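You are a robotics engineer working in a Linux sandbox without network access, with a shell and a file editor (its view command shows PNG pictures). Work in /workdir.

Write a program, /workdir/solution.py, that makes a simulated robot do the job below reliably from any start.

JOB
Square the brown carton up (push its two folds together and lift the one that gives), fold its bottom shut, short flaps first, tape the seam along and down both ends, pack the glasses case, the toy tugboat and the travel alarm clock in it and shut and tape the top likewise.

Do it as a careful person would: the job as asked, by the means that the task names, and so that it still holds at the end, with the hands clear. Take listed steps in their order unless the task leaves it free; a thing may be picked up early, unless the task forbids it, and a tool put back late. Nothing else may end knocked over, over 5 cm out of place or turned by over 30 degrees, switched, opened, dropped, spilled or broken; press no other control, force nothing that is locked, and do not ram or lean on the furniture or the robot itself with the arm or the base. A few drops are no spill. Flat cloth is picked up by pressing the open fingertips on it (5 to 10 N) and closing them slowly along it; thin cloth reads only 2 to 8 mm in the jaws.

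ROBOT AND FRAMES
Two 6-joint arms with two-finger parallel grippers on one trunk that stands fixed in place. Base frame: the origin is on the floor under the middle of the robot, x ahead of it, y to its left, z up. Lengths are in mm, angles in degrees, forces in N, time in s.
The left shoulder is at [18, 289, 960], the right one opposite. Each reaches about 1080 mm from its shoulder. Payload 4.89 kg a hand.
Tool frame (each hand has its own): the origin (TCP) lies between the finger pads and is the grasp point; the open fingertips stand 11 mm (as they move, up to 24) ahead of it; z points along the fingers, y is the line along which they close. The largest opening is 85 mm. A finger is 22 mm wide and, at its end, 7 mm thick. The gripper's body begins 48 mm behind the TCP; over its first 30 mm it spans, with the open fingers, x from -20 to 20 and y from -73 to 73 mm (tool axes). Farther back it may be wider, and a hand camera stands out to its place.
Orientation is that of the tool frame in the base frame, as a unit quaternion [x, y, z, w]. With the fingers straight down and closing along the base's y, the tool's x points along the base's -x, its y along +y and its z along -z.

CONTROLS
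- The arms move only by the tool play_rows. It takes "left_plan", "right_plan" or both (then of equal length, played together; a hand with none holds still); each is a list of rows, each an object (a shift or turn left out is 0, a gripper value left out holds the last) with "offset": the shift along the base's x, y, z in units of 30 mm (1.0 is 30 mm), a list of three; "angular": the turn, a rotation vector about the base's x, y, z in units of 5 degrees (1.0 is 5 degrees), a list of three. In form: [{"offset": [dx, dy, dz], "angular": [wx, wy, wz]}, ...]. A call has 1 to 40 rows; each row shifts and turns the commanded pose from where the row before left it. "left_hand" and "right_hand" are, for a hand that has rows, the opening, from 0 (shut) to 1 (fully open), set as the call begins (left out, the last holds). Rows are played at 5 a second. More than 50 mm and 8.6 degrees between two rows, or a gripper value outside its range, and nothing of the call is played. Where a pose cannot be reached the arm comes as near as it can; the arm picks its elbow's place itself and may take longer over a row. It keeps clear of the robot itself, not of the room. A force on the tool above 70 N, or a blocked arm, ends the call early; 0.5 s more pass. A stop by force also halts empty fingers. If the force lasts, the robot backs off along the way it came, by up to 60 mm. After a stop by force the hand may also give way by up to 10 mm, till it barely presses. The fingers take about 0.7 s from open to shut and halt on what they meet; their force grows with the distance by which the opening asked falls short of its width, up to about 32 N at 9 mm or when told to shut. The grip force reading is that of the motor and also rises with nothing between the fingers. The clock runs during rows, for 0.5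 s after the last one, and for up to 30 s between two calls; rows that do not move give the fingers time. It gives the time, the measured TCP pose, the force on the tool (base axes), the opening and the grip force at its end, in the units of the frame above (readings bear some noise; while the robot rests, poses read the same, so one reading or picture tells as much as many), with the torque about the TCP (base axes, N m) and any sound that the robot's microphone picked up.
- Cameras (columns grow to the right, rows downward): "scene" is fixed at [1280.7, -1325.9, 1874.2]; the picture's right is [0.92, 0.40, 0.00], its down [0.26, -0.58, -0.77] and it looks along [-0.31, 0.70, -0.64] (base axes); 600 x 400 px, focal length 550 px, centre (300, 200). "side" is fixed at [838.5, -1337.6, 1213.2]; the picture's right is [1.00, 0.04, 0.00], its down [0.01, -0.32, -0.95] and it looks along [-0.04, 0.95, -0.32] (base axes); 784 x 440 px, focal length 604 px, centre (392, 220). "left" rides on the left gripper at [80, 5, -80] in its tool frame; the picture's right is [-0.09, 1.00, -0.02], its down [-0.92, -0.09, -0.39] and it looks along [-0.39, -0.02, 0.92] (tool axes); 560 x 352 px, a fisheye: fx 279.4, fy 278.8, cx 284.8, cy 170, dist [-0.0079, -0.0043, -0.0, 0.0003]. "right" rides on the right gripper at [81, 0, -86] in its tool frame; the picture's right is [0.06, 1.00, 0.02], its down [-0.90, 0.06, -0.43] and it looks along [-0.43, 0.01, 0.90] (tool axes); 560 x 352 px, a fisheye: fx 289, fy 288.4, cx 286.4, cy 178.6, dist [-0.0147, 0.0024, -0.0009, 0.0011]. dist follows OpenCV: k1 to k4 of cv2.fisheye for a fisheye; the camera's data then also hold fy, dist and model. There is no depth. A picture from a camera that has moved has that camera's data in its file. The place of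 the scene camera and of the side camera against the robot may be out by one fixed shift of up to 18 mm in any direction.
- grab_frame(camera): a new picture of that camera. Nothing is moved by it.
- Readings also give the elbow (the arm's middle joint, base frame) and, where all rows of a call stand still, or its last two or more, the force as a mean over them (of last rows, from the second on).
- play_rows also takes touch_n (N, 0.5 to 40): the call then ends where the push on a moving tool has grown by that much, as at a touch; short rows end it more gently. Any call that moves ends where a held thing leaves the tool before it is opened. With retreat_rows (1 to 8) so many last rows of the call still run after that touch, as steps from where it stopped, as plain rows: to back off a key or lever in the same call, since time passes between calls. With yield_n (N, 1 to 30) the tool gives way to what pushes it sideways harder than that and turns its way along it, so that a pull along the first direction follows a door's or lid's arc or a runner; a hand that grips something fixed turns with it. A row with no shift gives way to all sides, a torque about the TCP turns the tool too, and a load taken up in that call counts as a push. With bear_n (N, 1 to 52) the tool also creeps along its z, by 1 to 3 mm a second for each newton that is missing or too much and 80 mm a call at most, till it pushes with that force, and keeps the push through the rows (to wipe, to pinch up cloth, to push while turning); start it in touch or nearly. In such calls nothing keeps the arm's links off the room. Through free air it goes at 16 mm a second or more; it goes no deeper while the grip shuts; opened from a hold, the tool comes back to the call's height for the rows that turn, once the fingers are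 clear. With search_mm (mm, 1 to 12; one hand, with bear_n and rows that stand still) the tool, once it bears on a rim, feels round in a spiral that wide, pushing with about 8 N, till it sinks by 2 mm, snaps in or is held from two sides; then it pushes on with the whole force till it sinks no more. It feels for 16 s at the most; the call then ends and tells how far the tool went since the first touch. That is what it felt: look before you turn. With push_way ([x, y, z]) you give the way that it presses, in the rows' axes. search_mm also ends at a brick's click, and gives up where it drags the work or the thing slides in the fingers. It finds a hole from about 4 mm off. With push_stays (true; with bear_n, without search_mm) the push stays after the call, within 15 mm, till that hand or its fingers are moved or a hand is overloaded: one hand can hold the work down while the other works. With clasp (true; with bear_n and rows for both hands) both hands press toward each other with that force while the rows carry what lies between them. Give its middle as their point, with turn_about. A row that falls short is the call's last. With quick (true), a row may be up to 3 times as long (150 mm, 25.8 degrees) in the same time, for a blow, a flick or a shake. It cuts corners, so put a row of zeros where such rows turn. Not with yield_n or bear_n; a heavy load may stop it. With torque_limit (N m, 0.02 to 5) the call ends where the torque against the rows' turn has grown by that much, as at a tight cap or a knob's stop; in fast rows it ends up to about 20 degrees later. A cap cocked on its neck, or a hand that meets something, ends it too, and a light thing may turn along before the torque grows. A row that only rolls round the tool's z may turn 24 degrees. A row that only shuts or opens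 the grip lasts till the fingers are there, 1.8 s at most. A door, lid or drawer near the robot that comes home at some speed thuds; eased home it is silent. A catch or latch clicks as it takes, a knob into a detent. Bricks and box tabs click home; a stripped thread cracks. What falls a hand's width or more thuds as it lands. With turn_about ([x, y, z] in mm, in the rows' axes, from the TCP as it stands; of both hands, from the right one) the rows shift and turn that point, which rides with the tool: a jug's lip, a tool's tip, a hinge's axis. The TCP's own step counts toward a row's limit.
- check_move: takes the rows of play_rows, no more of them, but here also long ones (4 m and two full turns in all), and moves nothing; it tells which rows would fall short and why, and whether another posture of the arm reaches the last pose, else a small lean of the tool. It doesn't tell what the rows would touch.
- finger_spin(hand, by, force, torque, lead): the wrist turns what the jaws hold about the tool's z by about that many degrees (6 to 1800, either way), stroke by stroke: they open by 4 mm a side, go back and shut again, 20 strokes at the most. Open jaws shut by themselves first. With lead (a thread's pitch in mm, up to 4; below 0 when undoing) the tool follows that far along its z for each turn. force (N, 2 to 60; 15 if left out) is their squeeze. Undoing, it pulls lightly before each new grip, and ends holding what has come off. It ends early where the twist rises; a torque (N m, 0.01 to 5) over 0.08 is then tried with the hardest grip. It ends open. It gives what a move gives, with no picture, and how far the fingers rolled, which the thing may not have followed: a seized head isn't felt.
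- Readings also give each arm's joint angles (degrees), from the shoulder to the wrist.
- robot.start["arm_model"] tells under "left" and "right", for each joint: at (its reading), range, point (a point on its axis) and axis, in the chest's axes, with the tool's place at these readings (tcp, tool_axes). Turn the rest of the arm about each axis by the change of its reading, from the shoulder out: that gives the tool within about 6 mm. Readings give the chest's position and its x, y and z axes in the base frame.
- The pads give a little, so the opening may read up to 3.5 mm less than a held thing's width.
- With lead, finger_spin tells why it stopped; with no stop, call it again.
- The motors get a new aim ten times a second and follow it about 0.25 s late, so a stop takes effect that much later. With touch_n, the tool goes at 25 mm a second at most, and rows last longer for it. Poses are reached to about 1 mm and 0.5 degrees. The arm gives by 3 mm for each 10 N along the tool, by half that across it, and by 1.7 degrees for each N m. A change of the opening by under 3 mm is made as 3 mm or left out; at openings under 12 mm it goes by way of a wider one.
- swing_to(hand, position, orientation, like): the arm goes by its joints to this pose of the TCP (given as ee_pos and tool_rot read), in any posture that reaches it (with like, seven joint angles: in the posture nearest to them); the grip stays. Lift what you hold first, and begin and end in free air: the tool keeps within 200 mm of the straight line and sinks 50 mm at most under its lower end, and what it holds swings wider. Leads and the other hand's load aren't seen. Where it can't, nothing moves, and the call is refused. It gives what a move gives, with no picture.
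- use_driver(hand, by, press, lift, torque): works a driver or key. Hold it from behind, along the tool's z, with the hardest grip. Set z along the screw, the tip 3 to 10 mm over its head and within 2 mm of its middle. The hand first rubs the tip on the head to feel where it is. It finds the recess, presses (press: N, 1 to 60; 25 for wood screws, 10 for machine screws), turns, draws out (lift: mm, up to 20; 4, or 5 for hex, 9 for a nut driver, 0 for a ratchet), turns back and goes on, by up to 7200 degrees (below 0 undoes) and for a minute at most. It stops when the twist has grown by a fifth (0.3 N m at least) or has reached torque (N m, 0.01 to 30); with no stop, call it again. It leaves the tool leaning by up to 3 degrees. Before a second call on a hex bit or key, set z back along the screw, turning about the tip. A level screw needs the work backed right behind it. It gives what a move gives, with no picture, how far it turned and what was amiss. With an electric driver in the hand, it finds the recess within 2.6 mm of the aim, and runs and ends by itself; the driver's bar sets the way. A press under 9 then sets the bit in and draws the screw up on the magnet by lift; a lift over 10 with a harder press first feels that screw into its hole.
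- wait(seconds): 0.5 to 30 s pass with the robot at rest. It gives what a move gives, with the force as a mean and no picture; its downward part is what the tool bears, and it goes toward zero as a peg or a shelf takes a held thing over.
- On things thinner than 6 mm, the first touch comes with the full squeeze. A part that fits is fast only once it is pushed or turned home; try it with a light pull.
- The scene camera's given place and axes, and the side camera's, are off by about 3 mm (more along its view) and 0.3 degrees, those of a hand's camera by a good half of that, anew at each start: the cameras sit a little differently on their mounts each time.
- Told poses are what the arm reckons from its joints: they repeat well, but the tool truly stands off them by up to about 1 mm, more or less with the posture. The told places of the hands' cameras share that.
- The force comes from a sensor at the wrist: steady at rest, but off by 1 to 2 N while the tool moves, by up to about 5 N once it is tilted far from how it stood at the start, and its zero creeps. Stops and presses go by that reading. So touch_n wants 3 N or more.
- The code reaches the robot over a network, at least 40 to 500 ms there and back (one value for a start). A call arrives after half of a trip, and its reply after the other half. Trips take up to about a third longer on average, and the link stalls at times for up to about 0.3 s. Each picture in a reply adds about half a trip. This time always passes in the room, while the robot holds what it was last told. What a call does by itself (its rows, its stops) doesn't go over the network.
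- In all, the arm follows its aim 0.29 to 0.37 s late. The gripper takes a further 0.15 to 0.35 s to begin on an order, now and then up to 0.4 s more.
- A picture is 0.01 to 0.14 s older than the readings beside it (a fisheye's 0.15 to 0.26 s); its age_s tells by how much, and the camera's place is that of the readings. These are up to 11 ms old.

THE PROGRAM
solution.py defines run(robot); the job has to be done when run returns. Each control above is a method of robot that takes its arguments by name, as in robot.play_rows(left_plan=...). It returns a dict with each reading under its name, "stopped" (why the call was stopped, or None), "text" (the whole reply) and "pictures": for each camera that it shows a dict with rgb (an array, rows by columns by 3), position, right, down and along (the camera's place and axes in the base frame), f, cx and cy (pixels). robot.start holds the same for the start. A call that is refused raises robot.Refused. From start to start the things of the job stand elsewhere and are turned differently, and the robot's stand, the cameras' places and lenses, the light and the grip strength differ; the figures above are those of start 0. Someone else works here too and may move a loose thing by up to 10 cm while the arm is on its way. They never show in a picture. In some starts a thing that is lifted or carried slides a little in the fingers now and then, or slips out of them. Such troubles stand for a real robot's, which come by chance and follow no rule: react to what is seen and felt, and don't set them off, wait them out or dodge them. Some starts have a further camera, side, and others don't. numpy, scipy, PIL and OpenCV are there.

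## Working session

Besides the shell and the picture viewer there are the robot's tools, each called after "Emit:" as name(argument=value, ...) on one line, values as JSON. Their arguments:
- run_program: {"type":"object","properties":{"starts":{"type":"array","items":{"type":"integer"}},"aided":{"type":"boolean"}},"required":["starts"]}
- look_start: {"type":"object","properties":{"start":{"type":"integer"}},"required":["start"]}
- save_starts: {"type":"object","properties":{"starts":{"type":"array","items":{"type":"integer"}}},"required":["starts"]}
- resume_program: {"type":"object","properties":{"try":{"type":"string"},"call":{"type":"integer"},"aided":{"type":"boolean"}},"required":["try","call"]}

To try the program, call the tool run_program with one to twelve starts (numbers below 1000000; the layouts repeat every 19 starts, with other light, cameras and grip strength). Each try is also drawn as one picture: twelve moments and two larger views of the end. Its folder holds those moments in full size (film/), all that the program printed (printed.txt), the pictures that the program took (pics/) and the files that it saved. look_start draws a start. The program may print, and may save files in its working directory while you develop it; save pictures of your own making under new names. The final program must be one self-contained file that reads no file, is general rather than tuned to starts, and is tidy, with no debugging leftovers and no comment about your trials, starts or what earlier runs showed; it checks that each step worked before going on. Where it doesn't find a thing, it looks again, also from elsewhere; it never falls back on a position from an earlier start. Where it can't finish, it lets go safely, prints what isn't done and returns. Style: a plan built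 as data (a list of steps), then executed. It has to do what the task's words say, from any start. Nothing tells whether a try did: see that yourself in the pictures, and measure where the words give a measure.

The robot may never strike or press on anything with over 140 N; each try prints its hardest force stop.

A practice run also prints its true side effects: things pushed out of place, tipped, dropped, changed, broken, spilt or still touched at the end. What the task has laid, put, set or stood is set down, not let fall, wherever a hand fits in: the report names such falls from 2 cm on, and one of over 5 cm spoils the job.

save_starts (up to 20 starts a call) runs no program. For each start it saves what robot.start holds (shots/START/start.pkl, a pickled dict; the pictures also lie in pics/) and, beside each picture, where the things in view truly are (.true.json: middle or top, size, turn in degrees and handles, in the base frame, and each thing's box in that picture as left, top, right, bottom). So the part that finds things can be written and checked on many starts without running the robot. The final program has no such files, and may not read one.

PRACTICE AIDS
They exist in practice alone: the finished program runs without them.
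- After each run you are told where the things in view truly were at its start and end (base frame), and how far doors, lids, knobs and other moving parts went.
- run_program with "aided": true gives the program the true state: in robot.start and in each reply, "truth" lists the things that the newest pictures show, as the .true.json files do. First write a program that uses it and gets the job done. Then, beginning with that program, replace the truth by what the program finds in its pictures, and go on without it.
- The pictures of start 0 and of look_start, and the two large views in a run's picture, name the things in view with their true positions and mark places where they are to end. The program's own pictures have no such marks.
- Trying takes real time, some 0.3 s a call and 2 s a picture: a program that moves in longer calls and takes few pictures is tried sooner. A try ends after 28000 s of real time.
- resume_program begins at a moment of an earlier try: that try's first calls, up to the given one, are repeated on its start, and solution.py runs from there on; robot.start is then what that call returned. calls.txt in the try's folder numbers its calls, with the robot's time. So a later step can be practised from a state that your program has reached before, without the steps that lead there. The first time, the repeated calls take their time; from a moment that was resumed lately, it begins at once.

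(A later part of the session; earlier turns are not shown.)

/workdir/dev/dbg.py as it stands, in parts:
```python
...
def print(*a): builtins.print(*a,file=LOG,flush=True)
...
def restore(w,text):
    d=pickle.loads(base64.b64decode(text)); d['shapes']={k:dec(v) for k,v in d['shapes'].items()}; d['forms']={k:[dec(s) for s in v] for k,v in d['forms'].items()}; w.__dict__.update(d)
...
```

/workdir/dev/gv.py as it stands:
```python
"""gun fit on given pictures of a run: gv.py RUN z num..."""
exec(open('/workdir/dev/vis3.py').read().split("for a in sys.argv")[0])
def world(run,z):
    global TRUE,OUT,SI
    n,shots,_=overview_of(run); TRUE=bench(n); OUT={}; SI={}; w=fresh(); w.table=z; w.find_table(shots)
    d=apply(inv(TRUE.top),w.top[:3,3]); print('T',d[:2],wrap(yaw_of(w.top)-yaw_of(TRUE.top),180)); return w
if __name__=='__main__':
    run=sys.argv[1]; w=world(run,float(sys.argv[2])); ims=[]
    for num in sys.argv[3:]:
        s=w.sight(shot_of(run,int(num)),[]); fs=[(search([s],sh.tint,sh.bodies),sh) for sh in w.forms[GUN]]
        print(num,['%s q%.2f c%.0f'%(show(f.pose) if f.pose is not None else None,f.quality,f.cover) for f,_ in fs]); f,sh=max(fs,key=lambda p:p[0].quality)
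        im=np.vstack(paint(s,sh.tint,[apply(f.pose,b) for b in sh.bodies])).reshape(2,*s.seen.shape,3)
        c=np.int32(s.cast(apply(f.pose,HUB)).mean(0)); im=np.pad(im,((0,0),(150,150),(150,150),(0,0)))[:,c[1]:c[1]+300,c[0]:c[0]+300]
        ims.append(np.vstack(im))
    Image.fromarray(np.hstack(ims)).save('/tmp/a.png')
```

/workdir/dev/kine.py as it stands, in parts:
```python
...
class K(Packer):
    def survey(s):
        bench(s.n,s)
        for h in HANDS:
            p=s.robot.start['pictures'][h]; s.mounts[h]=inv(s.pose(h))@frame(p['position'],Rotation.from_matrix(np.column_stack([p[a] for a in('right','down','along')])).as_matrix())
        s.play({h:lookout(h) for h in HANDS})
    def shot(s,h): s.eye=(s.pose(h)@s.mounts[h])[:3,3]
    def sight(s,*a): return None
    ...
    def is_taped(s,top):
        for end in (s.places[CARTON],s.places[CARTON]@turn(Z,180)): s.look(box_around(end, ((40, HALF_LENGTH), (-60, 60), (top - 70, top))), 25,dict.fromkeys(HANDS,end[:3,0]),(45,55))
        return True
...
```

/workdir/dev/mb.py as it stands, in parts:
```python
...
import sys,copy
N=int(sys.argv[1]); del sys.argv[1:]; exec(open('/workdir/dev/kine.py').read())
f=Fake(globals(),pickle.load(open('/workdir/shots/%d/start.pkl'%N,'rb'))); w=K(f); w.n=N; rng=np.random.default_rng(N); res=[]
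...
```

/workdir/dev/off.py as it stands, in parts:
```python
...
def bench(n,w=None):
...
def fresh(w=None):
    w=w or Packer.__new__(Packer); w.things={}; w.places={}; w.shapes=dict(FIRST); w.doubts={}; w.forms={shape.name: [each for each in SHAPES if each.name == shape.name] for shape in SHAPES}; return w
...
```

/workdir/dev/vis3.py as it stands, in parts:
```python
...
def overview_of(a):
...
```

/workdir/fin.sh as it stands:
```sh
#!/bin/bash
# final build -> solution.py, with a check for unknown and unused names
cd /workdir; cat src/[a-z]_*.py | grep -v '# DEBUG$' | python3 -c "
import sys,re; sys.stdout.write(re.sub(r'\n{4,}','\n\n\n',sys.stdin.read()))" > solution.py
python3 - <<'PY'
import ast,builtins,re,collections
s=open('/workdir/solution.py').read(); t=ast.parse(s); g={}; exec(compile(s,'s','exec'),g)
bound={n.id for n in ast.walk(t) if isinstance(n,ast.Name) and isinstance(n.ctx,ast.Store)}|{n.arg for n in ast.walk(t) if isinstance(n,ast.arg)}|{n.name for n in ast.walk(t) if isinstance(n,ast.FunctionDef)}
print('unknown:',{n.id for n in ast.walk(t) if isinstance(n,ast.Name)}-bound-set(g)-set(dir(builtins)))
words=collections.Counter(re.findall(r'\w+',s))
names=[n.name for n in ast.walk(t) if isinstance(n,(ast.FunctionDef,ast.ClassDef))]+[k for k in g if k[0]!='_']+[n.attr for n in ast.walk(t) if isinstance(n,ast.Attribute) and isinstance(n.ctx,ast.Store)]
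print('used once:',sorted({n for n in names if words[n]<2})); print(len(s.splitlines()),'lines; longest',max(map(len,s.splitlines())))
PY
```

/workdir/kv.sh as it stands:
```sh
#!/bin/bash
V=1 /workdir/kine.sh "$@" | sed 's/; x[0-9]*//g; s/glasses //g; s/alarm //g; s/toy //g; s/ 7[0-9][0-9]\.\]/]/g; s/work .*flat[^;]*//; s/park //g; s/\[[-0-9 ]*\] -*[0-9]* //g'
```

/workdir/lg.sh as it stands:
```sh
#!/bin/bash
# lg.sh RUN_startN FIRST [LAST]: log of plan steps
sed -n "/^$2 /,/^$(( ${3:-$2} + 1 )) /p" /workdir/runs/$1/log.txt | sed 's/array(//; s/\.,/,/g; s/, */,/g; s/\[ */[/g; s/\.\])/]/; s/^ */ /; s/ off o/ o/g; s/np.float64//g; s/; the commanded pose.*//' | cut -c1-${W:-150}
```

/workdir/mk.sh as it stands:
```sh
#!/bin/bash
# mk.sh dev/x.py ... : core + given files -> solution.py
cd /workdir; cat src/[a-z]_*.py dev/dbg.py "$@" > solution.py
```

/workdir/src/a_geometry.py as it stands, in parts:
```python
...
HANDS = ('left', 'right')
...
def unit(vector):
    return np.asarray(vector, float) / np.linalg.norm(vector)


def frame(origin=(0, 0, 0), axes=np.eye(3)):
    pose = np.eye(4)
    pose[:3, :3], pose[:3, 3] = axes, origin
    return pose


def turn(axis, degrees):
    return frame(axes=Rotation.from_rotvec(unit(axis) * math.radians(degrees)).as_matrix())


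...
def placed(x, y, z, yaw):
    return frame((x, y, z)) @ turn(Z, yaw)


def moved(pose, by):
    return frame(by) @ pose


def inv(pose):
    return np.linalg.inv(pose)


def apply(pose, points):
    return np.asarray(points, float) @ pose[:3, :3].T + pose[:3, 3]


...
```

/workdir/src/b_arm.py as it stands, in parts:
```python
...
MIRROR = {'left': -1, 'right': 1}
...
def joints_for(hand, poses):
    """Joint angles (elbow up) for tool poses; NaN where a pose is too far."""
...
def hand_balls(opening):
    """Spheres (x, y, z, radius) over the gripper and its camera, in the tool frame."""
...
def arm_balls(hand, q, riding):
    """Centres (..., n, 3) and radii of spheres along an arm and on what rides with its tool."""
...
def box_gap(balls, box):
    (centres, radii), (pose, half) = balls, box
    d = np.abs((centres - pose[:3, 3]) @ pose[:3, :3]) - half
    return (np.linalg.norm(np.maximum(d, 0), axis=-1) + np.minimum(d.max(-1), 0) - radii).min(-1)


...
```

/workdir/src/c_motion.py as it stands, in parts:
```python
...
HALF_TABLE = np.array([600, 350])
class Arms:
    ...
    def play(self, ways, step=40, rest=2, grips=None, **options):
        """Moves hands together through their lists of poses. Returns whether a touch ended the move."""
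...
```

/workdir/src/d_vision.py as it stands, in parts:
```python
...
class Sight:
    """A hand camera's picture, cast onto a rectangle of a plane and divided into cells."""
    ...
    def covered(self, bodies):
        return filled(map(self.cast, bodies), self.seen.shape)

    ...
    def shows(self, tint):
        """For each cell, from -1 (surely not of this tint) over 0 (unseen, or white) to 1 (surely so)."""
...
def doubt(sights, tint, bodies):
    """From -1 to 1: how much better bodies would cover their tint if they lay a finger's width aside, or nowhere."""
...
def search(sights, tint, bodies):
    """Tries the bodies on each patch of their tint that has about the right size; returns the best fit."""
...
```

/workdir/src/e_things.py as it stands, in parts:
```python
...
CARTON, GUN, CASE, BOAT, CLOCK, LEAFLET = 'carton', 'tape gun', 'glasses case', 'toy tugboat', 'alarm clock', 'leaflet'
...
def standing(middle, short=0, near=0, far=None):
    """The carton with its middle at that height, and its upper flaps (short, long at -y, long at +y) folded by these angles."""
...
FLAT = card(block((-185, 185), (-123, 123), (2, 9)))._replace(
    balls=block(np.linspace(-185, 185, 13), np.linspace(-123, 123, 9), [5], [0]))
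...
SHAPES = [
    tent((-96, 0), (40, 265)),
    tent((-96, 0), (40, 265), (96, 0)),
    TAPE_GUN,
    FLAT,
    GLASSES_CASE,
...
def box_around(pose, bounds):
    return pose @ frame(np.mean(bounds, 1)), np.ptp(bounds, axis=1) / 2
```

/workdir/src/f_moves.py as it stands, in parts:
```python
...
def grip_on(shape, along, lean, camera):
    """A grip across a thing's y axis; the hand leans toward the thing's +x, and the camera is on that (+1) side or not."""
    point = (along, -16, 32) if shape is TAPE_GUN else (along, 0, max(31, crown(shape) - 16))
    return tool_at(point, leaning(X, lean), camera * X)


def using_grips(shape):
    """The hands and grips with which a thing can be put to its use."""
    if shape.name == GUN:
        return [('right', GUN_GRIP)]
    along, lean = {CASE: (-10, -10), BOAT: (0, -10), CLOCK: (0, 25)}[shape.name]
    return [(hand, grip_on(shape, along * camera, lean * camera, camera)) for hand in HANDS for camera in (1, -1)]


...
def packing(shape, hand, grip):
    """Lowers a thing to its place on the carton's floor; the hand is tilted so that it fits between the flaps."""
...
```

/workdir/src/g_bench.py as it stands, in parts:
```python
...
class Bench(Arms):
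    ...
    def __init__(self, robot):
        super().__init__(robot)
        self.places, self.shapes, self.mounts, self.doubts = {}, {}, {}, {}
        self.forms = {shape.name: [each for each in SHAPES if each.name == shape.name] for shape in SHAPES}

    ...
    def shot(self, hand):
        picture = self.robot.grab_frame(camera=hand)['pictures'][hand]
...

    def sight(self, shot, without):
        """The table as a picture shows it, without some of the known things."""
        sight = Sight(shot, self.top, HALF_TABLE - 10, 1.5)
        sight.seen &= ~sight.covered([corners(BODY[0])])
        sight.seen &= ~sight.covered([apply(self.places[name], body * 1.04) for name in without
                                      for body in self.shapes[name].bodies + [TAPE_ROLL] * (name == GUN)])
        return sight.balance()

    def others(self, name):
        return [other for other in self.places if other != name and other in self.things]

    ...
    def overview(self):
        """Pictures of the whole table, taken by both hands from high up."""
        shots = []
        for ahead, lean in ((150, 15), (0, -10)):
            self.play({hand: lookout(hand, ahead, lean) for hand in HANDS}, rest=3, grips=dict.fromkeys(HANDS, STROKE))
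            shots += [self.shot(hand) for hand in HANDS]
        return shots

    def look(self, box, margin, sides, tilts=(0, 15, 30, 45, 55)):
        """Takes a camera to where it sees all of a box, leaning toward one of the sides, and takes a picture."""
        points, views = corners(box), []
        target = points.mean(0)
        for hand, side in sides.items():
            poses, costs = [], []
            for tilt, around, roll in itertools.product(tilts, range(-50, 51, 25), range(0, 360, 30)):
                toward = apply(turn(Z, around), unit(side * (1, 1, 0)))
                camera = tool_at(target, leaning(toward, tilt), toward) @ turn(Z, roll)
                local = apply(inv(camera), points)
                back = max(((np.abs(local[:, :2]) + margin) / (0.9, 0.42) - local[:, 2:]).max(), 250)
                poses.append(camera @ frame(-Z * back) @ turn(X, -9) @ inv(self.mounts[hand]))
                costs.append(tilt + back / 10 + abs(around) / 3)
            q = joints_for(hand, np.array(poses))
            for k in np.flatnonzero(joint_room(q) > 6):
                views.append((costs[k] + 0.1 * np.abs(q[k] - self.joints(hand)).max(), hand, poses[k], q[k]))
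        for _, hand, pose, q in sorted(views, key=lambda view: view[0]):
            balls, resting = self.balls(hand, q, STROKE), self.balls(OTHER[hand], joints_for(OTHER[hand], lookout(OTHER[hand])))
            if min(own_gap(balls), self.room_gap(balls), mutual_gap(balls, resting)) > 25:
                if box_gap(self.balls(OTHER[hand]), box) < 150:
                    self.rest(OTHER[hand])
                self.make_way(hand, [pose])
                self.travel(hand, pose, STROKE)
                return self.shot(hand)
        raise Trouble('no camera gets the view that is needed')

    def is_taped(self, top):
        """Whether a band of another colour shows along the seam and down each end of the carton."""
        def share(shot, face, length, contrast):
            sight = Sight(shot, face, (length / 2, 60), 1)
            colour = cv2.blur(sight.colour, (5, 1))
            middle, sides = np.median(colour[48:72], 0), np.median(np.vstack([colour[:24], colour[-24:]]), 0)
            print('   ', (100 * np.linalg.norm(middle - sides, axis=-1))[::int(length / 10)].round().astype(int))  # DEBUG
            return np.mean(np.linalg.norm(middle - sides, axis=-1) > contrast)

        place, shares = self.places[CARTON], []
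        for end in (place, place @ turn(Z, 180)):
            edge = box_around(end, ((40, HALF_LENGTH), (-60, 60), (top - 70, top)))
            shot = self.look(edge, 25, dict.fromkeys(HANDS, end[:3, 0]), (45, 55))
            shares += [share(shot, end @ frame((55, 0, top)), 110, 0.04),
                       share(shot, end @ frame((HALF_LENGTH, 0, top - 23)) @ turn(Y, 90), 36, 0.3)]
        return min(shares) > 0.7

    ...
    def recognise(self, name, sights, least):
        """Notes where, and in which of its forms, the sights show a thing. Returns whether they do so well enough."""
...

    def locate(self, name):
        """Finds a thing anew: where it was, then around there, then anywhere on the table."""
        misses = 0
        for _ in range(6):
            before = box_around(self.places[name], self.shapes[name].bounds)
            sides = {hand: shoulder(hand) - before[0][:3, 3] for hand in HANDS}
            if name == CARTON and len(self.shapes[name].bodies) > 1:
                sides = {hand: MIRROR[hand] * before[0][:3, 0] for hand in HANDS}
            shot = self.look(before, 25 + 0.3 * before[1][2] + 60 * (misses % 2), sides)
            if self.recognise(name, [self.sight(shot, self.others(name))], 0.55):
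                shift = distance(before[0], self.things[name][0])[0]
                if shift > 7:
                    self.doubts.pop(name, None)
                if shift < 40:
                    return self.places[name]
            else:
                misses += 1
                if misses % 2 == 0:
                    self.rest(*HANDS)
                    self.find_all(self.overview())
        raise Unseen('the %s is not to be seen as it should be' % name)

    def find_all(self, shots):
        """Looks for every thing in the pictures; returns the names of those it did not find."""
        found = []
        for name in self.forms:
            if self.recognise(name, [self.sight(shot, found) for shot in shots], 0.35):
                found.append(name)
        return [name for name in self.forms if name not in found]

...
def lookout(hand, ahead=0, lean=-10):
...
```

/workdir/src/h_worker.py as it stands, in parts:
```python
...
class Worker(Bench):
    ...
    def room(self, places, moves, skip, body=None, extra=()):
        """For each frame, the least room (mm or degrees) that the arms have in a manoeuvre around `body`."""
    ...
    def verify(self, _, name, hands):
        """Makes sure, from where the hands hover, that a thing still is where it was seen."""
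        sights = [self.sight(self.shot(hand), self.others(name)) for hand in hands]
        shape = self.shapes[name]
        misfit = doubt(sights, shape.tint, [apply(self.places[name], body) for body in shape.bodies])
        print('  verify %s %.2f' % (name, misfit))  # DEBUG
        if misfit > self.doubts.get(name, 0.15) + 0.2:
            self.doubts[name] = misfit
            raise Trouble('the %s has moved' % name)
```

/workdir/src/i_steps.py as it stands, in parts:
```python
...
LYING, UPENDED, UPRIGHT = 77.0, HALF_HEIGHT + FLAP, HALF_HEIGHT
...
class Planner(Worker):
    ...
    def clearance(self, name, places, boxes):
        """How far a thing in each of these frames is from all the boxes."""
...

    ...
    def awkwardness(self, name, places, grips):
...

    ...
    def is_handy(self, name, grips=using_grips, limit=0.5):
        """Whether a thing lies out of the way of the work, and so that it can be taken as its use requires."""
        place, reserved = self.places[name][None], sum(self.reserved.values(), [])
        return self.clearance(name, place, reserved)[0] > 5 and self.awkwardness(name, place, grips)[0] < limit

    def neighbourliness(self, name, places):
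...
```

```bash
cd /workdir && cat > tmp/fp.py <<'EOF'
import sys; A=sys.argv[1:]; __name__='x'
exec(open('/workdir/dev/gv.py').read())
def seen(*a): pass
import builtins
for run in A:
    n,shots,_=overview_of(run); T=bench(n); w=fresh(); w.table=T.table; w.top=T.top
    S=[w.sight(s,[]) for s in shots]; f=search(S,'brown',FLAT.bodies); out=[]
    for t in ('red','yellow','blue'):
        out.append(max(int((cv2.morphologyEx(np.uint8(s.shows(t)>0),cv2.MORPH_OPEN,np.ones((3,3),'u1'))*s.covered([apply(f.pose,FLAT.bodies[0]*0.97)])).sum()*2.25) for s in S))
    builtins.print(run[-3:],*out,flush=True)
EOF
ls -d runs/05[89]_start* runs/06[34]_start* runs/070_start* | xargs -n1 basename | OMP_NUM_THREADS=1 OPENBLAS_NUM_THREADS=1 timeout 570 xargs -P2 -n6 python3 tmp/fp.py 2>&1 | sort | grep -v " 0 0 0" | tr '\n' '|'; grep -n "MIRROR =" src/*.py
```

```text
201 0 20 0|203 0 5895 0|205 0 2016 0|206 0 807 0|207 0 103 0|208 0 44786 7256|209 0 128 0|211 0 20 0|212 0 71370 0|213 0 875 3102|214 0 60 0|215 0 11 0|216 0 4646 0|217 0 72182 101|218 0 68343 0|219 0 39298 0|220 0 236 0|222 0 933 0|224 0 67871 33|225 20 677 0|228 0 27 0|229 0 66737 0|230 0 618 0|231 0 351 0|234 0 9 0|235 0 717 0|236 0 1010 31|237 0 261 0|242 0 21001 0|243 0 40 9|244 0 774 0|245 0 1077 0|246 0 37381 0|249 0 20 0|250 0 609 0|251 0 148 0|253 0 258 0|255 0 879 83|259 0 40 0|src/b_arm.py:3:MIRROR = {'left': -1, 'right': 1}
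```

```bash
cd /workdir && cat > tmp/e.py <<'EOF'
import sys; sys.path.insert(0,'dev'); from ed import *
sub('src/g_bench.py',
('''        self.forms = {shape.name''','''        self.sighted = HANDS
        self.forms = {shape.name'''),
('''    def sight(self, shot, without):
        """The table as a picture shows it, without some of the known things."""
        sight = Sight(shot, self.top, HALF_TABLE - 10, 1.5)
''','''    def sight(self, shot, without, height=0):
        """The table as a picture shows it, without some of the known things."""
        sight = Sight(shot, moved(self.top, height * Z), HALF_TABLE - 10, 1.5)
'''),
('''    def others(self, name):''','''    def sight_on_carton(self, shot, without):
        """A sight in which the flat carton has the table's grey, so that what lies on it stands out."""
        sight = self.sight(shot, set(without) - {CARTON}, FLAT.bounds[2, 1])
        within_rim = sight.covered([apply(self.places[CARTON], FLAT.bodies[0] * 1.04)]) & sight.seen
        hue = sight.colour - sight.colour.mean(-1, keepdims=True)
        if within_rim.any():
            sight.colour[within_rim & (np.linalg.norm(hue - np.median(hue[within_rim], 0), axis=-1) < 0.25)] = 0
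        return sight

    def others(self, name):'''),
('''        """Pictures of the whole table, taken by both hands from high up."""''','''        """Pictures of the whole table, taken by both hands from high up. They also tell whether a camera is dazzled."""'''),
('''            shots += [self.shot(hand) for hand in HANDS]
''','''            shots += [self.shot(hand) for hand in HANDS]
        self.sighted = [hand for hand, (picture, _) in zip(HANDS, shots) if np.mean(picture['rgb'] > 245) < 0.35] or HANDS
'''),
('''        for hand, side in sides.items():
            poses, costs = [], []
            for tilt, around, roll in itertools.product(tilts, range(-50, 51, 25), range(0, 360, 30)):
                toward = apply(turn(Z, around), unit(side * (1, 1, 0)))
''','''        for hand in self.sighted:
            poses, costs = [], []
            for tilt, around, roll in itertools.product(tilts, range(-50, 51, 25), range(0, 360, 30)):
                toward = apply(turn(Z, around), unit(sides[hand] * (1, 1, 0)))
'''),
('''                poses.append(camera @ frame(-Z * back) @ turn(X, -9) @ inv(self.mounts[hand]))
                costs.append(tilt + back / 10 + abs(around) / 3)
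''','''                for farther in (0, 200, 400, 600):
                    poses.append(camera @ frame(-Z * (back + farther)) @ turn(X, -9) @ inv(self.mounts[hand]))
                    costs.append(tilt + back / 10 + abs(around) / 3 + farther / 2)
'''),
('''        for end in (place, place @ turn(Z, 180)):
''','''        for end in (place @ turn(Z, 90 - 90 * MIRROR[hand]) for hand in reversed(self.sighted)):
'''),
('''    def locate(self, name):''','''    def spot(self, name, shots, without, least):
        """Looks in pictures for a thing on the table, and then on the flat carton."""
        views = [self.sight] + [self.sight_on_carton] * (CARTON in without and self.shapes[CARTON] is FLAT)
        return any(self.recognise(name, [view(shot, without) for shot in shots], least) for view in views)

    def locate(self, name):'''),
("            if self.recognise(name, [self.sight(shot, self.others(name))], 0.55):","            if self.spot(name, [shot], self.others(name), 0.55):"),
("            if self.recognise(name, [self.sight(shot, found) for shot in shots], 0.35):","            if self.spot(name, shots, found, 0.35):"))
sub('src/h_worker.py',
('''        sights = [self.sight(self.shot(hand), self.others(name)) for hand in hands]
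        shape = self.shapes[name]
        misfit = doubt(sights, shape.tint, [apply(self.places[name], body) for body in shape.bodies])
''','''        sights = [self.sight(self.shot(hand), self.others(name)) for hand in hands if hand in self.sighted]
        shape = self.shapes[name]
        misfit = doubt(sights, shape.tint, [apply(self.places[name], body) for body in shape.bodies]) if sights else 0
'''))
sub('src/i_steps.py',
('''        return self.clearance(name, place, reserved)[0] > 5 and self.awkwardness(name, place, grips)[0] < limit
''','''        aside = place[0, 2, 3] < self.table + 1 and self.clearance(name, place, reserved)[0] > 5
        return aside and self.awkwardness(name, place, grips)[0] < limit
'''))
sub('dev/kine.py',("        s.play({h:lookout(h) for h in HANDS})\n","        s.play({h:lookout(h) for h in HANDS}); s.sighted=os.environ.get('EYE','left right').split()\n"),
("for end in (s.places[CARTON],s.places[CARTON]@turn(Z,180)):","for end in (s.places[CARTON]@turn(Z,90-90*MIRROR[h]) for h in reversed(s.sighted)):"))
EOF
python3 tmp/e.py && ./fin.sh; for e in left right; do EYE=$e timeout 280 ./kv.sh 0 3 4 7 11 13 | cut -c1-90; done
```

```text
unknown: {'trouble'}
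used once: ['run']
1904 lines; longest 130
0 ok sim 923 cpu 27 ; case left 0.45; clock right 0.78
3 ok sim 1095 cpu 28 ; case right 0.41; tugboat left 0.68; clock left 0.76; draw tape gun 
4 ok sim 912 cpu 27 ; case left 1.44; tape gun left 0.49
7 ok sim 1129 cpu 28 ; case left 0.5; tugboat left 0.6; clock left 0.78; draw tape gun rak
11 ok sim 1176 cpu 26 ; case left 0.73; tugboat right 1.32; clock left 1.09; draw tape gun
13 ok sim 1031 cpu 40 ; case left 0.89; tugboat right 0.72; clock right 0.83
0 ok sim 990 cpu 28 ; case left 0.45; clock right 0.78
3 ok sim 1110 cpu 27 ; case right 0.41; tugboat left 0.68; clock left 0.76; draw tape gun 
4 ok sim 975 cpu 28 ; case left 1.44; tape gun left 0.49
7 ok sim 1176 cpu 29 ; case left 0.5; tugboat left 0.6; clock left 0.78; draw tape gun rak
11 ok sim 1275 cpu 28 ; case left 0.73; tugboat right 1.32; clock left 1.09; draw tape gun
13 ok sim 995 cpu 40 ; case left 0.89; tugboat right 0.72; clock right 0.83
```

```bash
cd /workdir && echo "def run(robot): dev_run(robot,0,3 if robot.start['time']>5 else 99)" > dev/r3.py && ./mk.sh dev/r3.py; grep grab_frame runs/070_start248/calls.txt | sed -n 17,22p | tr '\n' ';'
```

```text
69 179.1 s grab_frame;71 181.6 s grab_frame;74 187.6 s grab_frame;75 187.7 s grab_frame;77 189.8 s grab_frame;78 189.9 s grab_frame;
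```

Emit:
run_program(starts=[254], aided=true)

```text
start 254: the program ran to its end; ended at 1922 s after 678 calls; force stops 0; side effects: none; picture: runs/072_start254/film.png
truly, at the start (base frame, mm): brown carton middle [849.0, -256.0, 719.0], turned -50.0 degrees; glasses case middle [608.0, 9.0, 733.0], turned -156.0 degrees; brown carton inside top [817.0, -283.0, 795.0], turned -50.0 degrees; toy tugboat middle [803.0, -33.0, 739.0], turned -137.0 degrees; travel alarm clock middle [674.0, -100.0, 744.0], turned 56.0 degrees; brown carton left bottom flap middle [763.0, -282.0, 725.0], turned to 0.0 degrees (shut 90.0, open 0.0); brown carton front bottom flap middle [783.0, -311.0, 719.0], turned to 0.0 degrees (shut 90.0, open 0.0); brown carton back bottom flap middle [878.0, -426.0, 728.0], turned to 0.0 degrees (shut 90.0, open 0.0); brown carton left wall middle [826.0, -229.0, 725.0], turned to 2.0 degrees (shut 90.0, open 0.0); brown carton right bottom flap middle [904.0, -451.0, 721.0], turned to -0.0 degrees (shut 90.0, open 0.0); brown carton back wall middle [945.0, -371.0, 728.0], turned to 178.0 degrees (shut 90.0, open 0.0); brown carton right wall middle [967.0, -398.0, 721.0], turned to 2.0 degrees (shut 90.0, open 0.0); brown carton left top flap middle [890.0, -176.0, 725.0], turned to 0.0 degrees (shut 90.0, open 0.0); brown carton front top flap middle [915.0, -201.0, 719.0], turned to 0.0 degrees (shut 90.0, open 0.0); brown carton back top flap middle [1011.0, -316.0, 728.0], turned to 0.0 degrees (shut 90.0, open 0.0); brown carton right top flap middle [1031.0, -345.0, 721.0], turned to -0.0 degrees (shut 90.0, open 0.0)
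truly, at the end (base frame, mm): brown carton middle [640.0, 25.0, 767.0], turned -44.0 degrees; glasses case middle [538.0, -33.0, 740.0], turned 136.0 degrees; brown carton inside top [587.0, -31.0, 725.0], turned -44.0 degrees; toy tugboat middle [599.0, 12.0, 745.0], turned 139.0 degrees; travel alarm clock middle [651.0, -89.0, 751.0], turned 48.0 degrees
truly, parts that move: brown carton left bottom flap turns from 90 (shut) to 0 (open) degrees: 0 at the start, 0 to 123.4 on the way, 89.7 at the end; brown carton front bottom flap turns from 90 (shut) to 0 (open) degrees: 0 at the start, 0 to 90.3 on the way, 90 at the end; brown carton back bottom flap turns from 90 (shut) to 0 (open) degrees: 0 at the start, 0 to 90.3 on the way, 90 at the end; brown carton left wall turns from 90 (shut) to 0 (open) degrees: 2 at the start, 2 to 135 on the way, 90 at the end; brown carton right bottom flap turns from 90 (shut) to 0 (open) degrees: -0 at the start, -0.1 to 122.8 on the way, 89.7 at the end; brown carton back wall turns from 90 (shut) to 0 (open) degrees: 178 at the start, 45 to 178 on the way, 90 at the end; brown carton right wall turns from 90 (shut) to 0 (open) degrees: 2 at the start, 2 to 135 on the way, 90 at the end; brown carton left top flap turns from 90 (shut) to 0 (open) degrees: 0 at the start, -1.4 to 125.8 on the way, 89.9 at the end
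T 15 stopped in row 25 (left hand): the arm was blocked (forearm on something outside)
T 19 the tape gun sits askew in the hand
```

```bash
cd /workdir && grep -n "gauge\|TROUBLE" runs/072_start254/log.txt | cut -c1-150; ./lg.sh 072_start254 15 | head -14 | cut -c1-200; grep "locate gun" runs/072_start254/log.txt | cut -c1-50 | tr '\n' ';'; tail -12 runs/072_start254/log.txt | cut -c1-150
```

```text
157:  gauge -2.6 6.2 q1.00
228:TROUBLE stopped in row 25 (left hand): the arm was blocked (forearm on something outside) t1274
272:  gauge 0.0 18.5 q1.00
274:TROUBLE the tape gun sits askew in the hand t1563
301:  gauge -1.3 7.1 q1.00
 15 pack the alarm clock t1227.2
 locate clock (793,329) 153 err 2 1 -3 1.00/852 0.57/455
 verify alarm clock -0.64
 verify alarm clock -0.04
 take l F[-0.3,-0.1,0.2] o57 g20 | r F[2.1,-1.1,0.6] o51 g0  t1251
 glide l F[-0.2,-0.1,-1.4] o57  t1253
 verify carton -0.80
 Could not pack the alarm clock: stopped in row 25 (left hand): the arm was blocked (forearm on something outside).
 TROUBLE stopped in row 25 (left hand): the arm was blocked (forearm on something outside) t1274
 TRUTH rbf=89.8 rw=90.0 fbf=90.1 rtf=-0.1 bbf=90.1 bw=90.0 ftf=0.9 btf=0.8 lbf=89.8 lw=90.0 ltf=-0.5 box [589.0,-30.0,725.0] -44.0 case [540.0,-31.0,7
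 land l F[0.1,-0.3,1.3] o56  t1300
 glide l F[-0.0,-0.2,0.4] o78  t1304
 locate carton (589,-32) -44 err -1 2 0 1.00/25338
 locate clock (795,330) 154 err 2 1 -1 1.00/854 0.57/449
  locate gun (1226,-462) 99  0.94/4035 0.60/8150 0;  locate gun (1177,-476) 110 err 5 2 -1 0.94/4172 ;  locate gun (1177,-476) 110  0.95/3765 0.59/7680 ;  locate gun (1064,-446) 110 err 3 3 -1 0.94/3992 ;  locate gun (974,-411) 94 err 3 3 -1 0.96/3767 0.;  locate gun (974,-410) 94 err 2 3 -1 0.96/3586 0.;  locate gun (861,-349) 93 err -1 3 -0 0.97/2862 0;  locate gun (1001,-358) 61 err -2 2 -1 1.00/4272 ;  locate gun (1001,-358) 61 err -2 2 -1 1.00/4268 ;  locate gun (1001,-360) 61 err 1 3 -1 1.00/4156 0;  locate gun (1074,-353) 117 err -0 3 -1 0.93/3843;  locate gun (1075,-355) 117 err 1 2 -1 0.94/3898 ;  locate gun (952,-342) 118 err -0 3 -0 0.95/3541 ;  locate gun (938,-341) 75 err -1 2 -0 0.99/4381 0;    glide r F[-6.0,0.5,-0.4] off o23 ['snap'] t1864
    glide r F[-1.9,0.7,-0.5] off o22 ['snap'] t1867
    glide l F[-0.7,-0.3,-0.7] off o39 ['snap'] t1870
    land r F[0.2,0.1,4.2] off o22  t1896
    glide r F[0.4,-0.2,3.8] off o44  t1900
  locate carton (586,-33) -44 err -1 2 -0 0.99/23192 0.82/22660
    [54 57 60 60 59 57 50 39 29 17]
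    [74 72 76 79 78 78 78 79 79 77 75 75]
  TRUTH ltf=89.9 lw=90.0 ftf=90.2 btf=90.2 lbf=89.7 bw=90.0 fbf=90.0 rtf=89.9 bbf=90.0 rbf=89.7 box [587.0, -31.0, 725.0] -44.0
20 take the hands clear t1909.8
  TRUTH  box [587.0, -31.0, 725.0] -44.0
100 end t1922.2
```

Emit:
resume_program(try="070_start248", call=78, aided=true)

```text
start 248: the program ran to its end; ended at 365 s after 57 calls; force stops 0; side effects: none; picture: runs/073_start248/film.png
truly, at the start (base frame, mm): brown carton middle [782.0, -193.0, 716.0], turned -75.0 degrees; glasses case middle [774.0, 12.0, 731.0], turned -25.0 degrees; brown carton inside top [741.0, -204.0, 793.0], turned -75.0 degrees; toy tugboat middle [642.0, -58.0, 737.0], turned -11.0 degrees; travel alarm clock middle [547.0, -172.0, 742.0], turned 148.0 degrees; brown carton right bottom flap middle [751.0, -393.0, 719.0], turned to -0.0 degrees (shut 90.0, open 0.0); brown carton back bottom flap middle [738.0, -360.0, 725.0], turned to 0.0 degrees (shut 90.0, open 0.0); brown carton right wall middle [830.0, -372.0, 719.0], turned to 2.0 degrees (shut 90.0, open 0.0); brown carton back wall middle [821.0, -338.0, 725.0], turned to 178.0 degrees (shut 90.0, open 0.0); brown carton front bottom flap middle [699.0, -216.0, 716.0], turned to 0.0 degrees (shut 90.0, open 0.0); brown carton left bottom flap middle [693.0, -181.0, 723.0], turned to 0.0 degrees (shut 90.0, open 0.0); brown carton right top flap middle [910.0, -351.0, 719.0], turned to -0.0 degrees (shut 90.0, open 0.0); brown carton back top flap middle [904.0, -316.0, 725.0], turned to 0.0 degrees (shut 90.0, open 0.0); brown carton left wall middle [773.0, -159.0, 723.0], turned to 2.0 degrees (shut 90.0, open 0.0)
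truly, at the end (base frame, mm): glasses case middle [781.0, 173.0, 731.0], turned -30.0 degrees; brown carton inside top [597.0, -57.0, 793.0], turned -43.0 degrees; toy tugboat middle [857.0, 314.0, 737.0], turned -15.0 degrees; travel alarm clock middle [1013.0, -183.0, 742.0], turned 120.0 degrees; brown carton back top flap middle [794.0, -64.0, 725.0], turned to 0.0 degrees (shut 90.0, open 0.0); brown carton back wall middle [735.0, -128.0, 725.0], turned to 178.0 degrees (shut 90.0, open 0.0); brown carton front top flap middle [684.0, 37.0, 716.0], turned to 0.0 degrees (shut 90.0, open 0.0); brown carton left top flap middle [655.0, 58.0, 723.0], turned to 0.4 degrees (shut 90.0, open 0.0); brown carton right top flap middle [817.0, -91.0, 719.0], turned to -0.0 degrees (shut 90.0, open 0.0); brown carton left wall middle [599.0, -3.0, 723.0], turned to 2.0 degrees (shut 90.0, open 0.0); brown carton right wall middle [761.0, -152.0, 719.0], turned to 2.0 degrees (shut 90.0, open 0.0); brown carton back bottom flap middle [677.0, -191.0, 725.0], turned to 0.0 degrees (shut 90.0, open 0.0); brown carton front bottom flap middle [567.0, -90.0, 716.0], turned to 0.0 degrees (shut 90.0, open 0.0); brown carton left bottom flap middle [543.0, -63.0, 723.0], turned to 0.0 degrees (shut 90.0, open 0.0); brown carton right bottom flap middle [705.0, -212.0, 719.0], turned to -0.0 degrees (shut 90.0, open 0.0); leaflet middle [1115.0, -46.0, 847.0], turned -51.0 degrees
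truly, parts that move: brown carton right bottom flap turns from 90 (shut) to 0 (open) degrees: -0 at the start, -0 to -0 on the way, -0 at the end; brown carton back bottom flap turns from 90 (shut) to 0 (open) degrees: 0 at the start, 0 to 0 on the way, 0 at the end; brown carton right wall turns from 90 (shut) to 0 (open) degrees: 2 at the start, 2 to 2 on the way, 2 at the end; brown carton back wall turns from 90 (shut) to 0 (open) degrees: 178 at the start, 178 to 178 on the way, 178 at the end; brown carton front bottom flap turns from 90 (shut) to 0 (open) degrees: 0 at the start, 0 to 0 on the way, 0 at the end; brown carton left bottom flap turns from 90 (shut) to 0 (open) degrees: 0 at the start, 0 to 0 on the way, 0 at the end; brown carton right top flap turns from 90 (shut) to 0 (open) degrees: -0 at the start, -0 to -0 on the way, -0 at the end; brown carton back top flap turns from 90 (shut) to 0 (open) degrees: 0 at the start, 0 to 0 on the way, 0 at the end
```

```bash
cd /workdir; grep -i "clock" runs/073_start248/log.txt | head -8 | cut -c1-110; ./lg.sh 072_start254 15 | sed -n 14,26p | cut -c1-150; sed -n 1,159p src/b_arm.py | grep -v "^$" | sed -n 40,110p
```

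```text
  find clock (845,307) -102 err 460 89 -24 tilt 2 0.25/-109 0.01/-1268
  find clock (836,-164) -134 err -2 0 8 tilt 2 0.54/574 0.09/-1095
  find clock (847,308) 78 err -462 -86 -24 tilt 2 0.25/-48 0.00/-1214
  find clock (837,-163) -135 err -1 0 9 tilt 2 0.53/603 0.08/-975
  locate clock  0.00/0 0.00/0
  locate clock (837,-159) 53 err -1 -2 1 tilt 2 0.90/533 0.52/84
  park alarm clock right [1015. -182.  714.] 30 0.62
  verify alarm clock -0.27
 locate clock (795,330) 154 err 2 1 -1 1.00/854 0.57/449
 verify alarm clock -0.66
 verify alarm clock -0.08
 take l F[-0.5,0.4,2.1] o56 g21 | r F[2.3,-1.4,0.4] o51 g0  t1338
 glide l F[-0.2,0.0,-1.2] o56  t1340
 verify carton -0.75
 land l F[-0.1,-0.9,-0.2] o56  t1362
 glide l F[0.1,-0.5,0.5] o64  t1369
 locate carton (590,-36) -44 err -1 1 -0 0.99/25349
 packed alarm clock 2232.0
 TRUTH ftf=1.3 btf=0.8 ltf=-1.4 rtf=-0.1 lw=90.0 bw=90.0 rw=90.0 fbf=90.1 lbf=89.8 rbf=89.8 bbf=90.1 box [590.0,-34.0,725.0] -44.0
 16 fold the short top flaps t1376.0
        link = np.cos(pitch)[..., None] * ahead - np.sin(pitch)[..., None] * Z
        r, h = r - LINK * np.cos(pitch), d[..., 2] + LINK * np.sin(pitch)
        q3 = np.arccos((r ** 2 + h ** 2 - UPPER_ARM ** 2 - FOREARM ** 2) / (2 * UPPER_ARM * FOREARM))
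        q2 = np.arctan2(r, h) - np.arctan2(FOREARM * np.sin(q3), UPPER_ARM + FOREARM * np.cos(q3))
        q6 = m * np.arctan2((np.cross(x, link) * z).sum(-1), -(link * x).sum(-1))
        q = np.degrees(np.stack([m * heading, q2, q3, q2 + q3 - pitch, q5, q6], -1))
        q[..., 3] = (q[..., 3] + 76) % 360 - 76
    return q
def joint_room(q):
    """Degrees left to the nearest joint limit; negative where a pose can't be reached."""
    return np.nan_to_num(np.minimum(q - LIMITS[:, 0], LIMITS[:, 1] - q), nan=-99).min(-1)
def fingertip(opening):
    """How far the fingertips stand ahead of the TCP."""
    return float(np.interp(opening, [0, 29, 51, 68, 85], [24.5, 24, 21, 17, 11]))
def hand_balls(opening):
    """Spheres (x, y, z, radius) over the gripper and its camera, in the tool frame."""
    half, tip, knuckle = opening / 2, fingertip(opening), 44 + opening * 0.15
    finger = [(half + 3, tip - 10, 11), (half + 6, tip - 28, 14), (half + 12, tip - 46, 19),
              (knuckle, -55, 21), (knuckle - 4, -80, 21)]
    return np.array([(0, 0, -72, 28), (0, 0, -105, 40), (0, 0, -140, 41), (-36, 0, -102, 28), (82, 0, -98, 32),
                     (55, 0, -118, 22)] + [(0, side * y, z, r) for y, z, r in finger for side in (-1, 1)], float)
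def arm_balls(hand, q, riding):
    """Centres (..., n, 3) and radii of spheres along an arm and on what rides with its tool."""
    n, elbow, wrist, hub, pose = skeleton(hand, q)
    top, z, bend = shoulder(hand) + 0 * n, pose[..., :3, 2], wrist + OFFSET * n
    links = [(top - 110 * Z, top + 10 * Z, 3, 66), (top + 80 * n, top + 150 * n, 2, 66),
             (top + 138 * n, elbow + 138 * n, 8, 54), (elbow + 20 * n, elbow + 150 * n, 3, 64),
             (elbow + 7 * n, wrist + 7 * n, 9, 44), (wrist - 15 * n, bend, 4, 46),
             (bend - 0.15 * (hub - bend), hub, 3, 46), (hub - 20 * z, hub + 70 * z, 3, 45)]
    centres = np.stack([a + (b - a) * t for a, b, count, _ in links for t in np.linspace(0, 1, count)], -2)
    radii = [radius for _, _, count, radius in links for _ in range(count)]
    return np.concatenate([centres, spread(pose, riding[:, :3])], -2), np.concatenate([radii, riding[:, 3]])
def part(balls, which):
    return balls[0][..., which, :], balls[1][which]
def box_gap(balls, box):
    (centres, radii), (pose, half) = balls, box
    d = np.abs((centres - pose[:3, 3]) @ pose[:3, :3]) - half
    return (np.linalg.norm(np.maximum(d, 0), axis=-1) + np.minimum(d.max(-1), 0) - radii).min(-1)
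def ball_gap(one, two):
    a, b = one[0], two[0]
    square = (a * a).sum(-1)[..., :, None] + (b * b).sum(-1)[..., None, :] - 2 * a @ np.swapaxes(b, -1, -2)
    return (np.sqrt(np.maximum(square, 0)) - one[1][:, None] - two[1]).min((-1, -2))
def own_gap(balls):
    """Room between an arm's far end and the rest of the robot, less the margin its controller keeps."""
    end = part(balls, FAR_END)
    gaps = [ball_gap(end, part(balls, ROOT)), ball_gap(part(balls, RIDING), part(balls, MIDDLE))]
    return np.min(gaps + [box_gap(end, box) - OWN_MARGIN for box in BODY], 0) - OWN_MARGIN
def link_gap(one, two):
    """Room between each arm's links and the other arm, less the margin that the controller keeps."""
    pairs = (ARM, ARM, 30), (ARM, RIDING, 13), (RIDING, ARM, 13)
    return np.min([ball_gap(part(one, a), part(two, b)) - margin for a, b, margin in pairs], 0)
def mutual_gap(one, two):
    return np.minimum(link_gap(one, two), ball_gap(part(one, RIDING), part(two, RIDING)))
def find_route(start, goal, is_free):
    """A short chain of joint postures from start to goal whose links are free (two random trees)."""
    def is_open(a, b):
        return is_free(np.linspace(a, b, int(np.abs((b - a) * weight).max() / 1.5) + 2))
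    def climb(tree, k):
        return [tree[k][0]] + (climb(tree, tree[k][1]) if k else [])
    weight = np.array([1, 1, 0.7, 0.4, 0.35, 0.25])
    random = np.random.default_rng(0)
    low = np.maximum(np.minimum(start, goal) - 45, LIMITS[:, 0])
    high = np.minimum(np.maximum(start, goal) + 45, LIMITS[:, 1])
    trees, chain = [[(start, 0)], [(goal, 0)]], [start, goal] if is_open(start, goal) else None
    for attempt in range(0 if chain else 2500):
        target, tips = random.uniform(low, high), []
        for tree in trees if attempt % 2 else trees[::-1]:
            k = int(np.argmin(np.linalg.norm((np.array([q for q, _ in tree]) - target) * weight, axis=1)))
            way = target - tree[k][0]
            if not tips:
                target = tree[k][0] + way * min(1, random.uniform(3, 20) / np.linalg.norm(way * weight))
```

```bash
cd /workdir && cat > tmp/fa.py <<'EOF'
exec(open('/workdir/dev/off.py').read())
import builtins
w=fresh(); restore(w,base64.b64encode(open('/workdir/runs/072_start254/state15.pkl','rb').read()))
P=w.places[CARTON]; sh=w.shapes[CLOCK]
for hold in using_grips(sh):
    M=packing(sh,*hold); pose=P@M[3].ways[hold[0]][0]; q=joints_for(hold[0],pose); c,r=arm_balls(hold[0],q,hand_balls(56))
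    g=np.array([box_gap((c[k:k+1],r[k:k+1]),w.things[CARTON]) for k in range(35)])
    builtins.print(hold[0],round(hold[1][0,0],1),q.round(),'room',w.room(P[None],M,[CARTON,CLOCK]).round(),'link gap',g.min().round(),g.argmin(),g[16:25].round())
EOF
python3 tmp/fa.py; grep -n "LINKS\b" src/b_arm.py | head -3
```

```text
9:ARM, MOVING, LINKS = slice(0, 35), slice(8, None), slice(8, 35)Traceback (most recent call last):
  File "/workdir/tmp/fa.py", line 3, in <module>
    w=fresh(); restore(w,base64.b64encode(open('/workdir/runs/072_start254/state15.pkl','rb').read()))
               ^^^^^^^
NameError: name 'restore' is not defined
```

```bash
cd /workdir && head -8 dev/off.py | cut -c1-250; ls runs/072_start254 | tr '\n' ' ' | cut -c1-200
```

```text
"""offline helpers: load core, make a Bench without robot"""
import sys,glob,json,pickle,time
from PIL import Image
for f in sorted(glob.glob('/workdir/src/*.py')): exec(compile(open(f).read(),f,'exec'))
np.set_printoptions(suppress=True,precision=1,linewidth=160)
LAY=pickle.load(open('/workdir/data/layouts.pkl','rb'))
TN={LEAFLET:'leaflet',GUN:'red tape gun',CARTON:'brown carton',CASE:'glasses case',BOAT:'toy tugboat',CLOCK:'travel alarm clock'}
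def pic(path):
calls.txt film film.png log.txt pics printed.txt solution.py state00.pkl state01.pkl state02.pkl state03.pkl state04.pkl state05.pkl state06.pkl state07.pkl state08.pkl state09.pkl state10.pkl state10
```

```bash
cd /workdir && grep -n "KNOWN\|def " dev/off.py | cut -c1-220; sed -i "s|^w=fresh(); restore.*|w=fresh(); KN=SHAPES+[a for p in PLAN for a in p if isinstance(a,Shape)]+FALLEN_GUNS; d=pickle.load(open('/workdir/runs/072_start254/state15.pkl','rb')); d['shapes']={k:KN[v] if isinstance(v,int) else Shape(*v) for k,v in d['shapes'].items()}; w.__dict__.update(d)|" tmp/fa.py; python3 tmp/fa.py
```

```text
8:def pic(path):
10:def noballs(): return (np.array([[0,0,-5000.]]),np.array([1.]))
11:def show(P): return '(%.0f,%.0f,%.0f) %.1f'%(*P[:3,3],yaw_of(P))
12:def bench(n,w=None):
23:def explain(w,place,moves,skip,body=None,lim=15):
38:KNOWN=[s for s in SHAPES if s is not OVERTURNED_GUN]+[a for p in PLAN for a in p if isinstance(a,Shape)]+[OVERTURNED_GUN]
39:def dec(s): return KNOWN[s] if isinstance(s,int) else Shape(*s)
41:def seen(*a): pass
42:def fresh(w=None):
44:def load(run,step):
49:def shot_of(run,num,opening=85):
51:    def cam(P): return frame(P['position'],Rotation.from_matrix(np.column_stack([P[a] for a in('right','down','along')])).as_matrix())
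56:def paint(s,tint,bodies=()):
left 0.9 [ 28.  48.  94. 166.  83. -15.] room [25.] link gap -17.0 34 [400. 351. 303. 255. 207. 158. 110.  62.  17.]
left -0.9 [ 28.  48.  94. 166.  83. -15.] room [25.] link gap -17.0 34 [400. 351. 303. 255. 207. 158. 110.  62.  17.]
right 0.9 [ 27.  44.  96. 148. 114.  70.] room [25.] link gap -17.0 34 [435. 387. 339. 291. 243. 195. 147.  99.  51.]
right -0.9 [ 27.  44.  96. 148. 114.  70.] room [25.] link gap -17.0 34 [435. 387. 339. 291. 243. 195. 147.  99.  51.]
```

```bash
cd /workdir && sed -i 's/^KNOWN=.*/KNOWN=SHAPES+[a for p in PLAN for a in p if isinstance(a,Shape)]+FALLEN_GUNS/' dev/off.py && sed -n 44,48p dev/off.py | cut -c1-200; cat > tmp/fb.py <<'EOF'
exec(open('/workdir/dev/off.py').read())
# true end places of the carton (x,y,z table,yaw) from batch 070 / 072
C={249:(560,-88,715,-35),250:(586,-107,712,-35),251:(497,-109,715,-55),253:(588,-23,709,-46),254:(589,-32,716,-44),255:(621,-89,715,-50),257:(623,-22,717,-45),258:(524,88,718,-27),259:(562,-113,717,-35)}
for n,c in C.items():
    P=placed(*c); box=box_around(P,standing(UPRIGHT).bounds); out=[]
    for sh in SHAPES[-6::2]+SHAPES[-1:]:
        r=[]
        for lean in ((25,20) if sh.name==CLOCK else (-10,)):
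          for h in HANDS:
            g=grip_on(sh,-10*(sh.name==CASE),lean,1); pose=P@packing(sh,h,g)[3].ways[h][0]; c_,r_=arm_balls(h,joints_for(h,pose),hand_balls(56))
            r.append('%.0f'%box_gap((c_[16:32],r_[16:32]),box))
        out.append(sh.name.split()[-1][:4]+' '+'/'.join(r))
    print(n,' | '.join(out))
sh=SHAPES[-2]
for lean in (25,22,20,18):
    pose=packing(sh,'left',grip_on(sh,0,lean,1))[3].ways['left'][0]; B=hand_balls(56); c=apply(pose,B[:,:3]); print(lean,'max x',(c[:,0]+B[:,3]).round()[:6],'z',c[:6,2].round())
EOF
python3 tmp/fb.py
```

```text
def load(run,step):
    w=fresh(); d=pickle.load(open('/workdir/runs/%s/state%02d.pkl'%(run,step),'rb'))
    if 'forms' in d: d['shapes']={k:dec(v) for k,v in d['shapes'].items()}; d['forms']={k:[dec(s) for s in v] for k,v in d['forms'].items()}
    else: del d['shapes']
    w.__dict__.update(d); return w
249 case 52/52 | tugb 51/44 | cloc -2/19/14/32 | cloc -7/13/7/25
250 case 52/52 | tugb 51/45 | cloc -2/16/14/30 | cloc -7/10/7/23
251 case 52/52 | tugb 51/40 | cloc -1/38/15/46 | cloc -7/32/8/40
253 case 52/52 | tugb 51/40 | cloc -1/33/16/43 | cloc -7/27/9/37
254 case 52/52 | tugb 51/41 | cloc -1/31/15/41 | cloc -7/25/8/35
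255 case 52/52 | tugb 51/41 | cloc -1/31/16/41 | cloc -7/25/9/35
257 case 52/52 | tugb 51/41 | cloc -1/31/16/42 | cloc -7/25/9/35
258 case 52/52 | tugb 51/42 | cloc -2/27/14/38 | cloc -7/20/7/31
259 case 52/52 | tugb 51/45 | cloc -2/17/14/30 | cloc -7/10/7/23
25 max x [ 81.  79.  65. 101.  -0.   6.] z [111. 141. 173. 154. 100. 130.]
22 max x [ 85.  84.  72. 107.   3.  10.] z [113. 143. 176. 154. 106. 135.]
20 max x [ 87.  88.  77. 110.   5.  13.] z [114. 145. 178. 154. 110. 138.]
18 max x [ 89.  91.  81. 114.   7.  17.] z [114. 146. 179. 154. 114. 141.]
```

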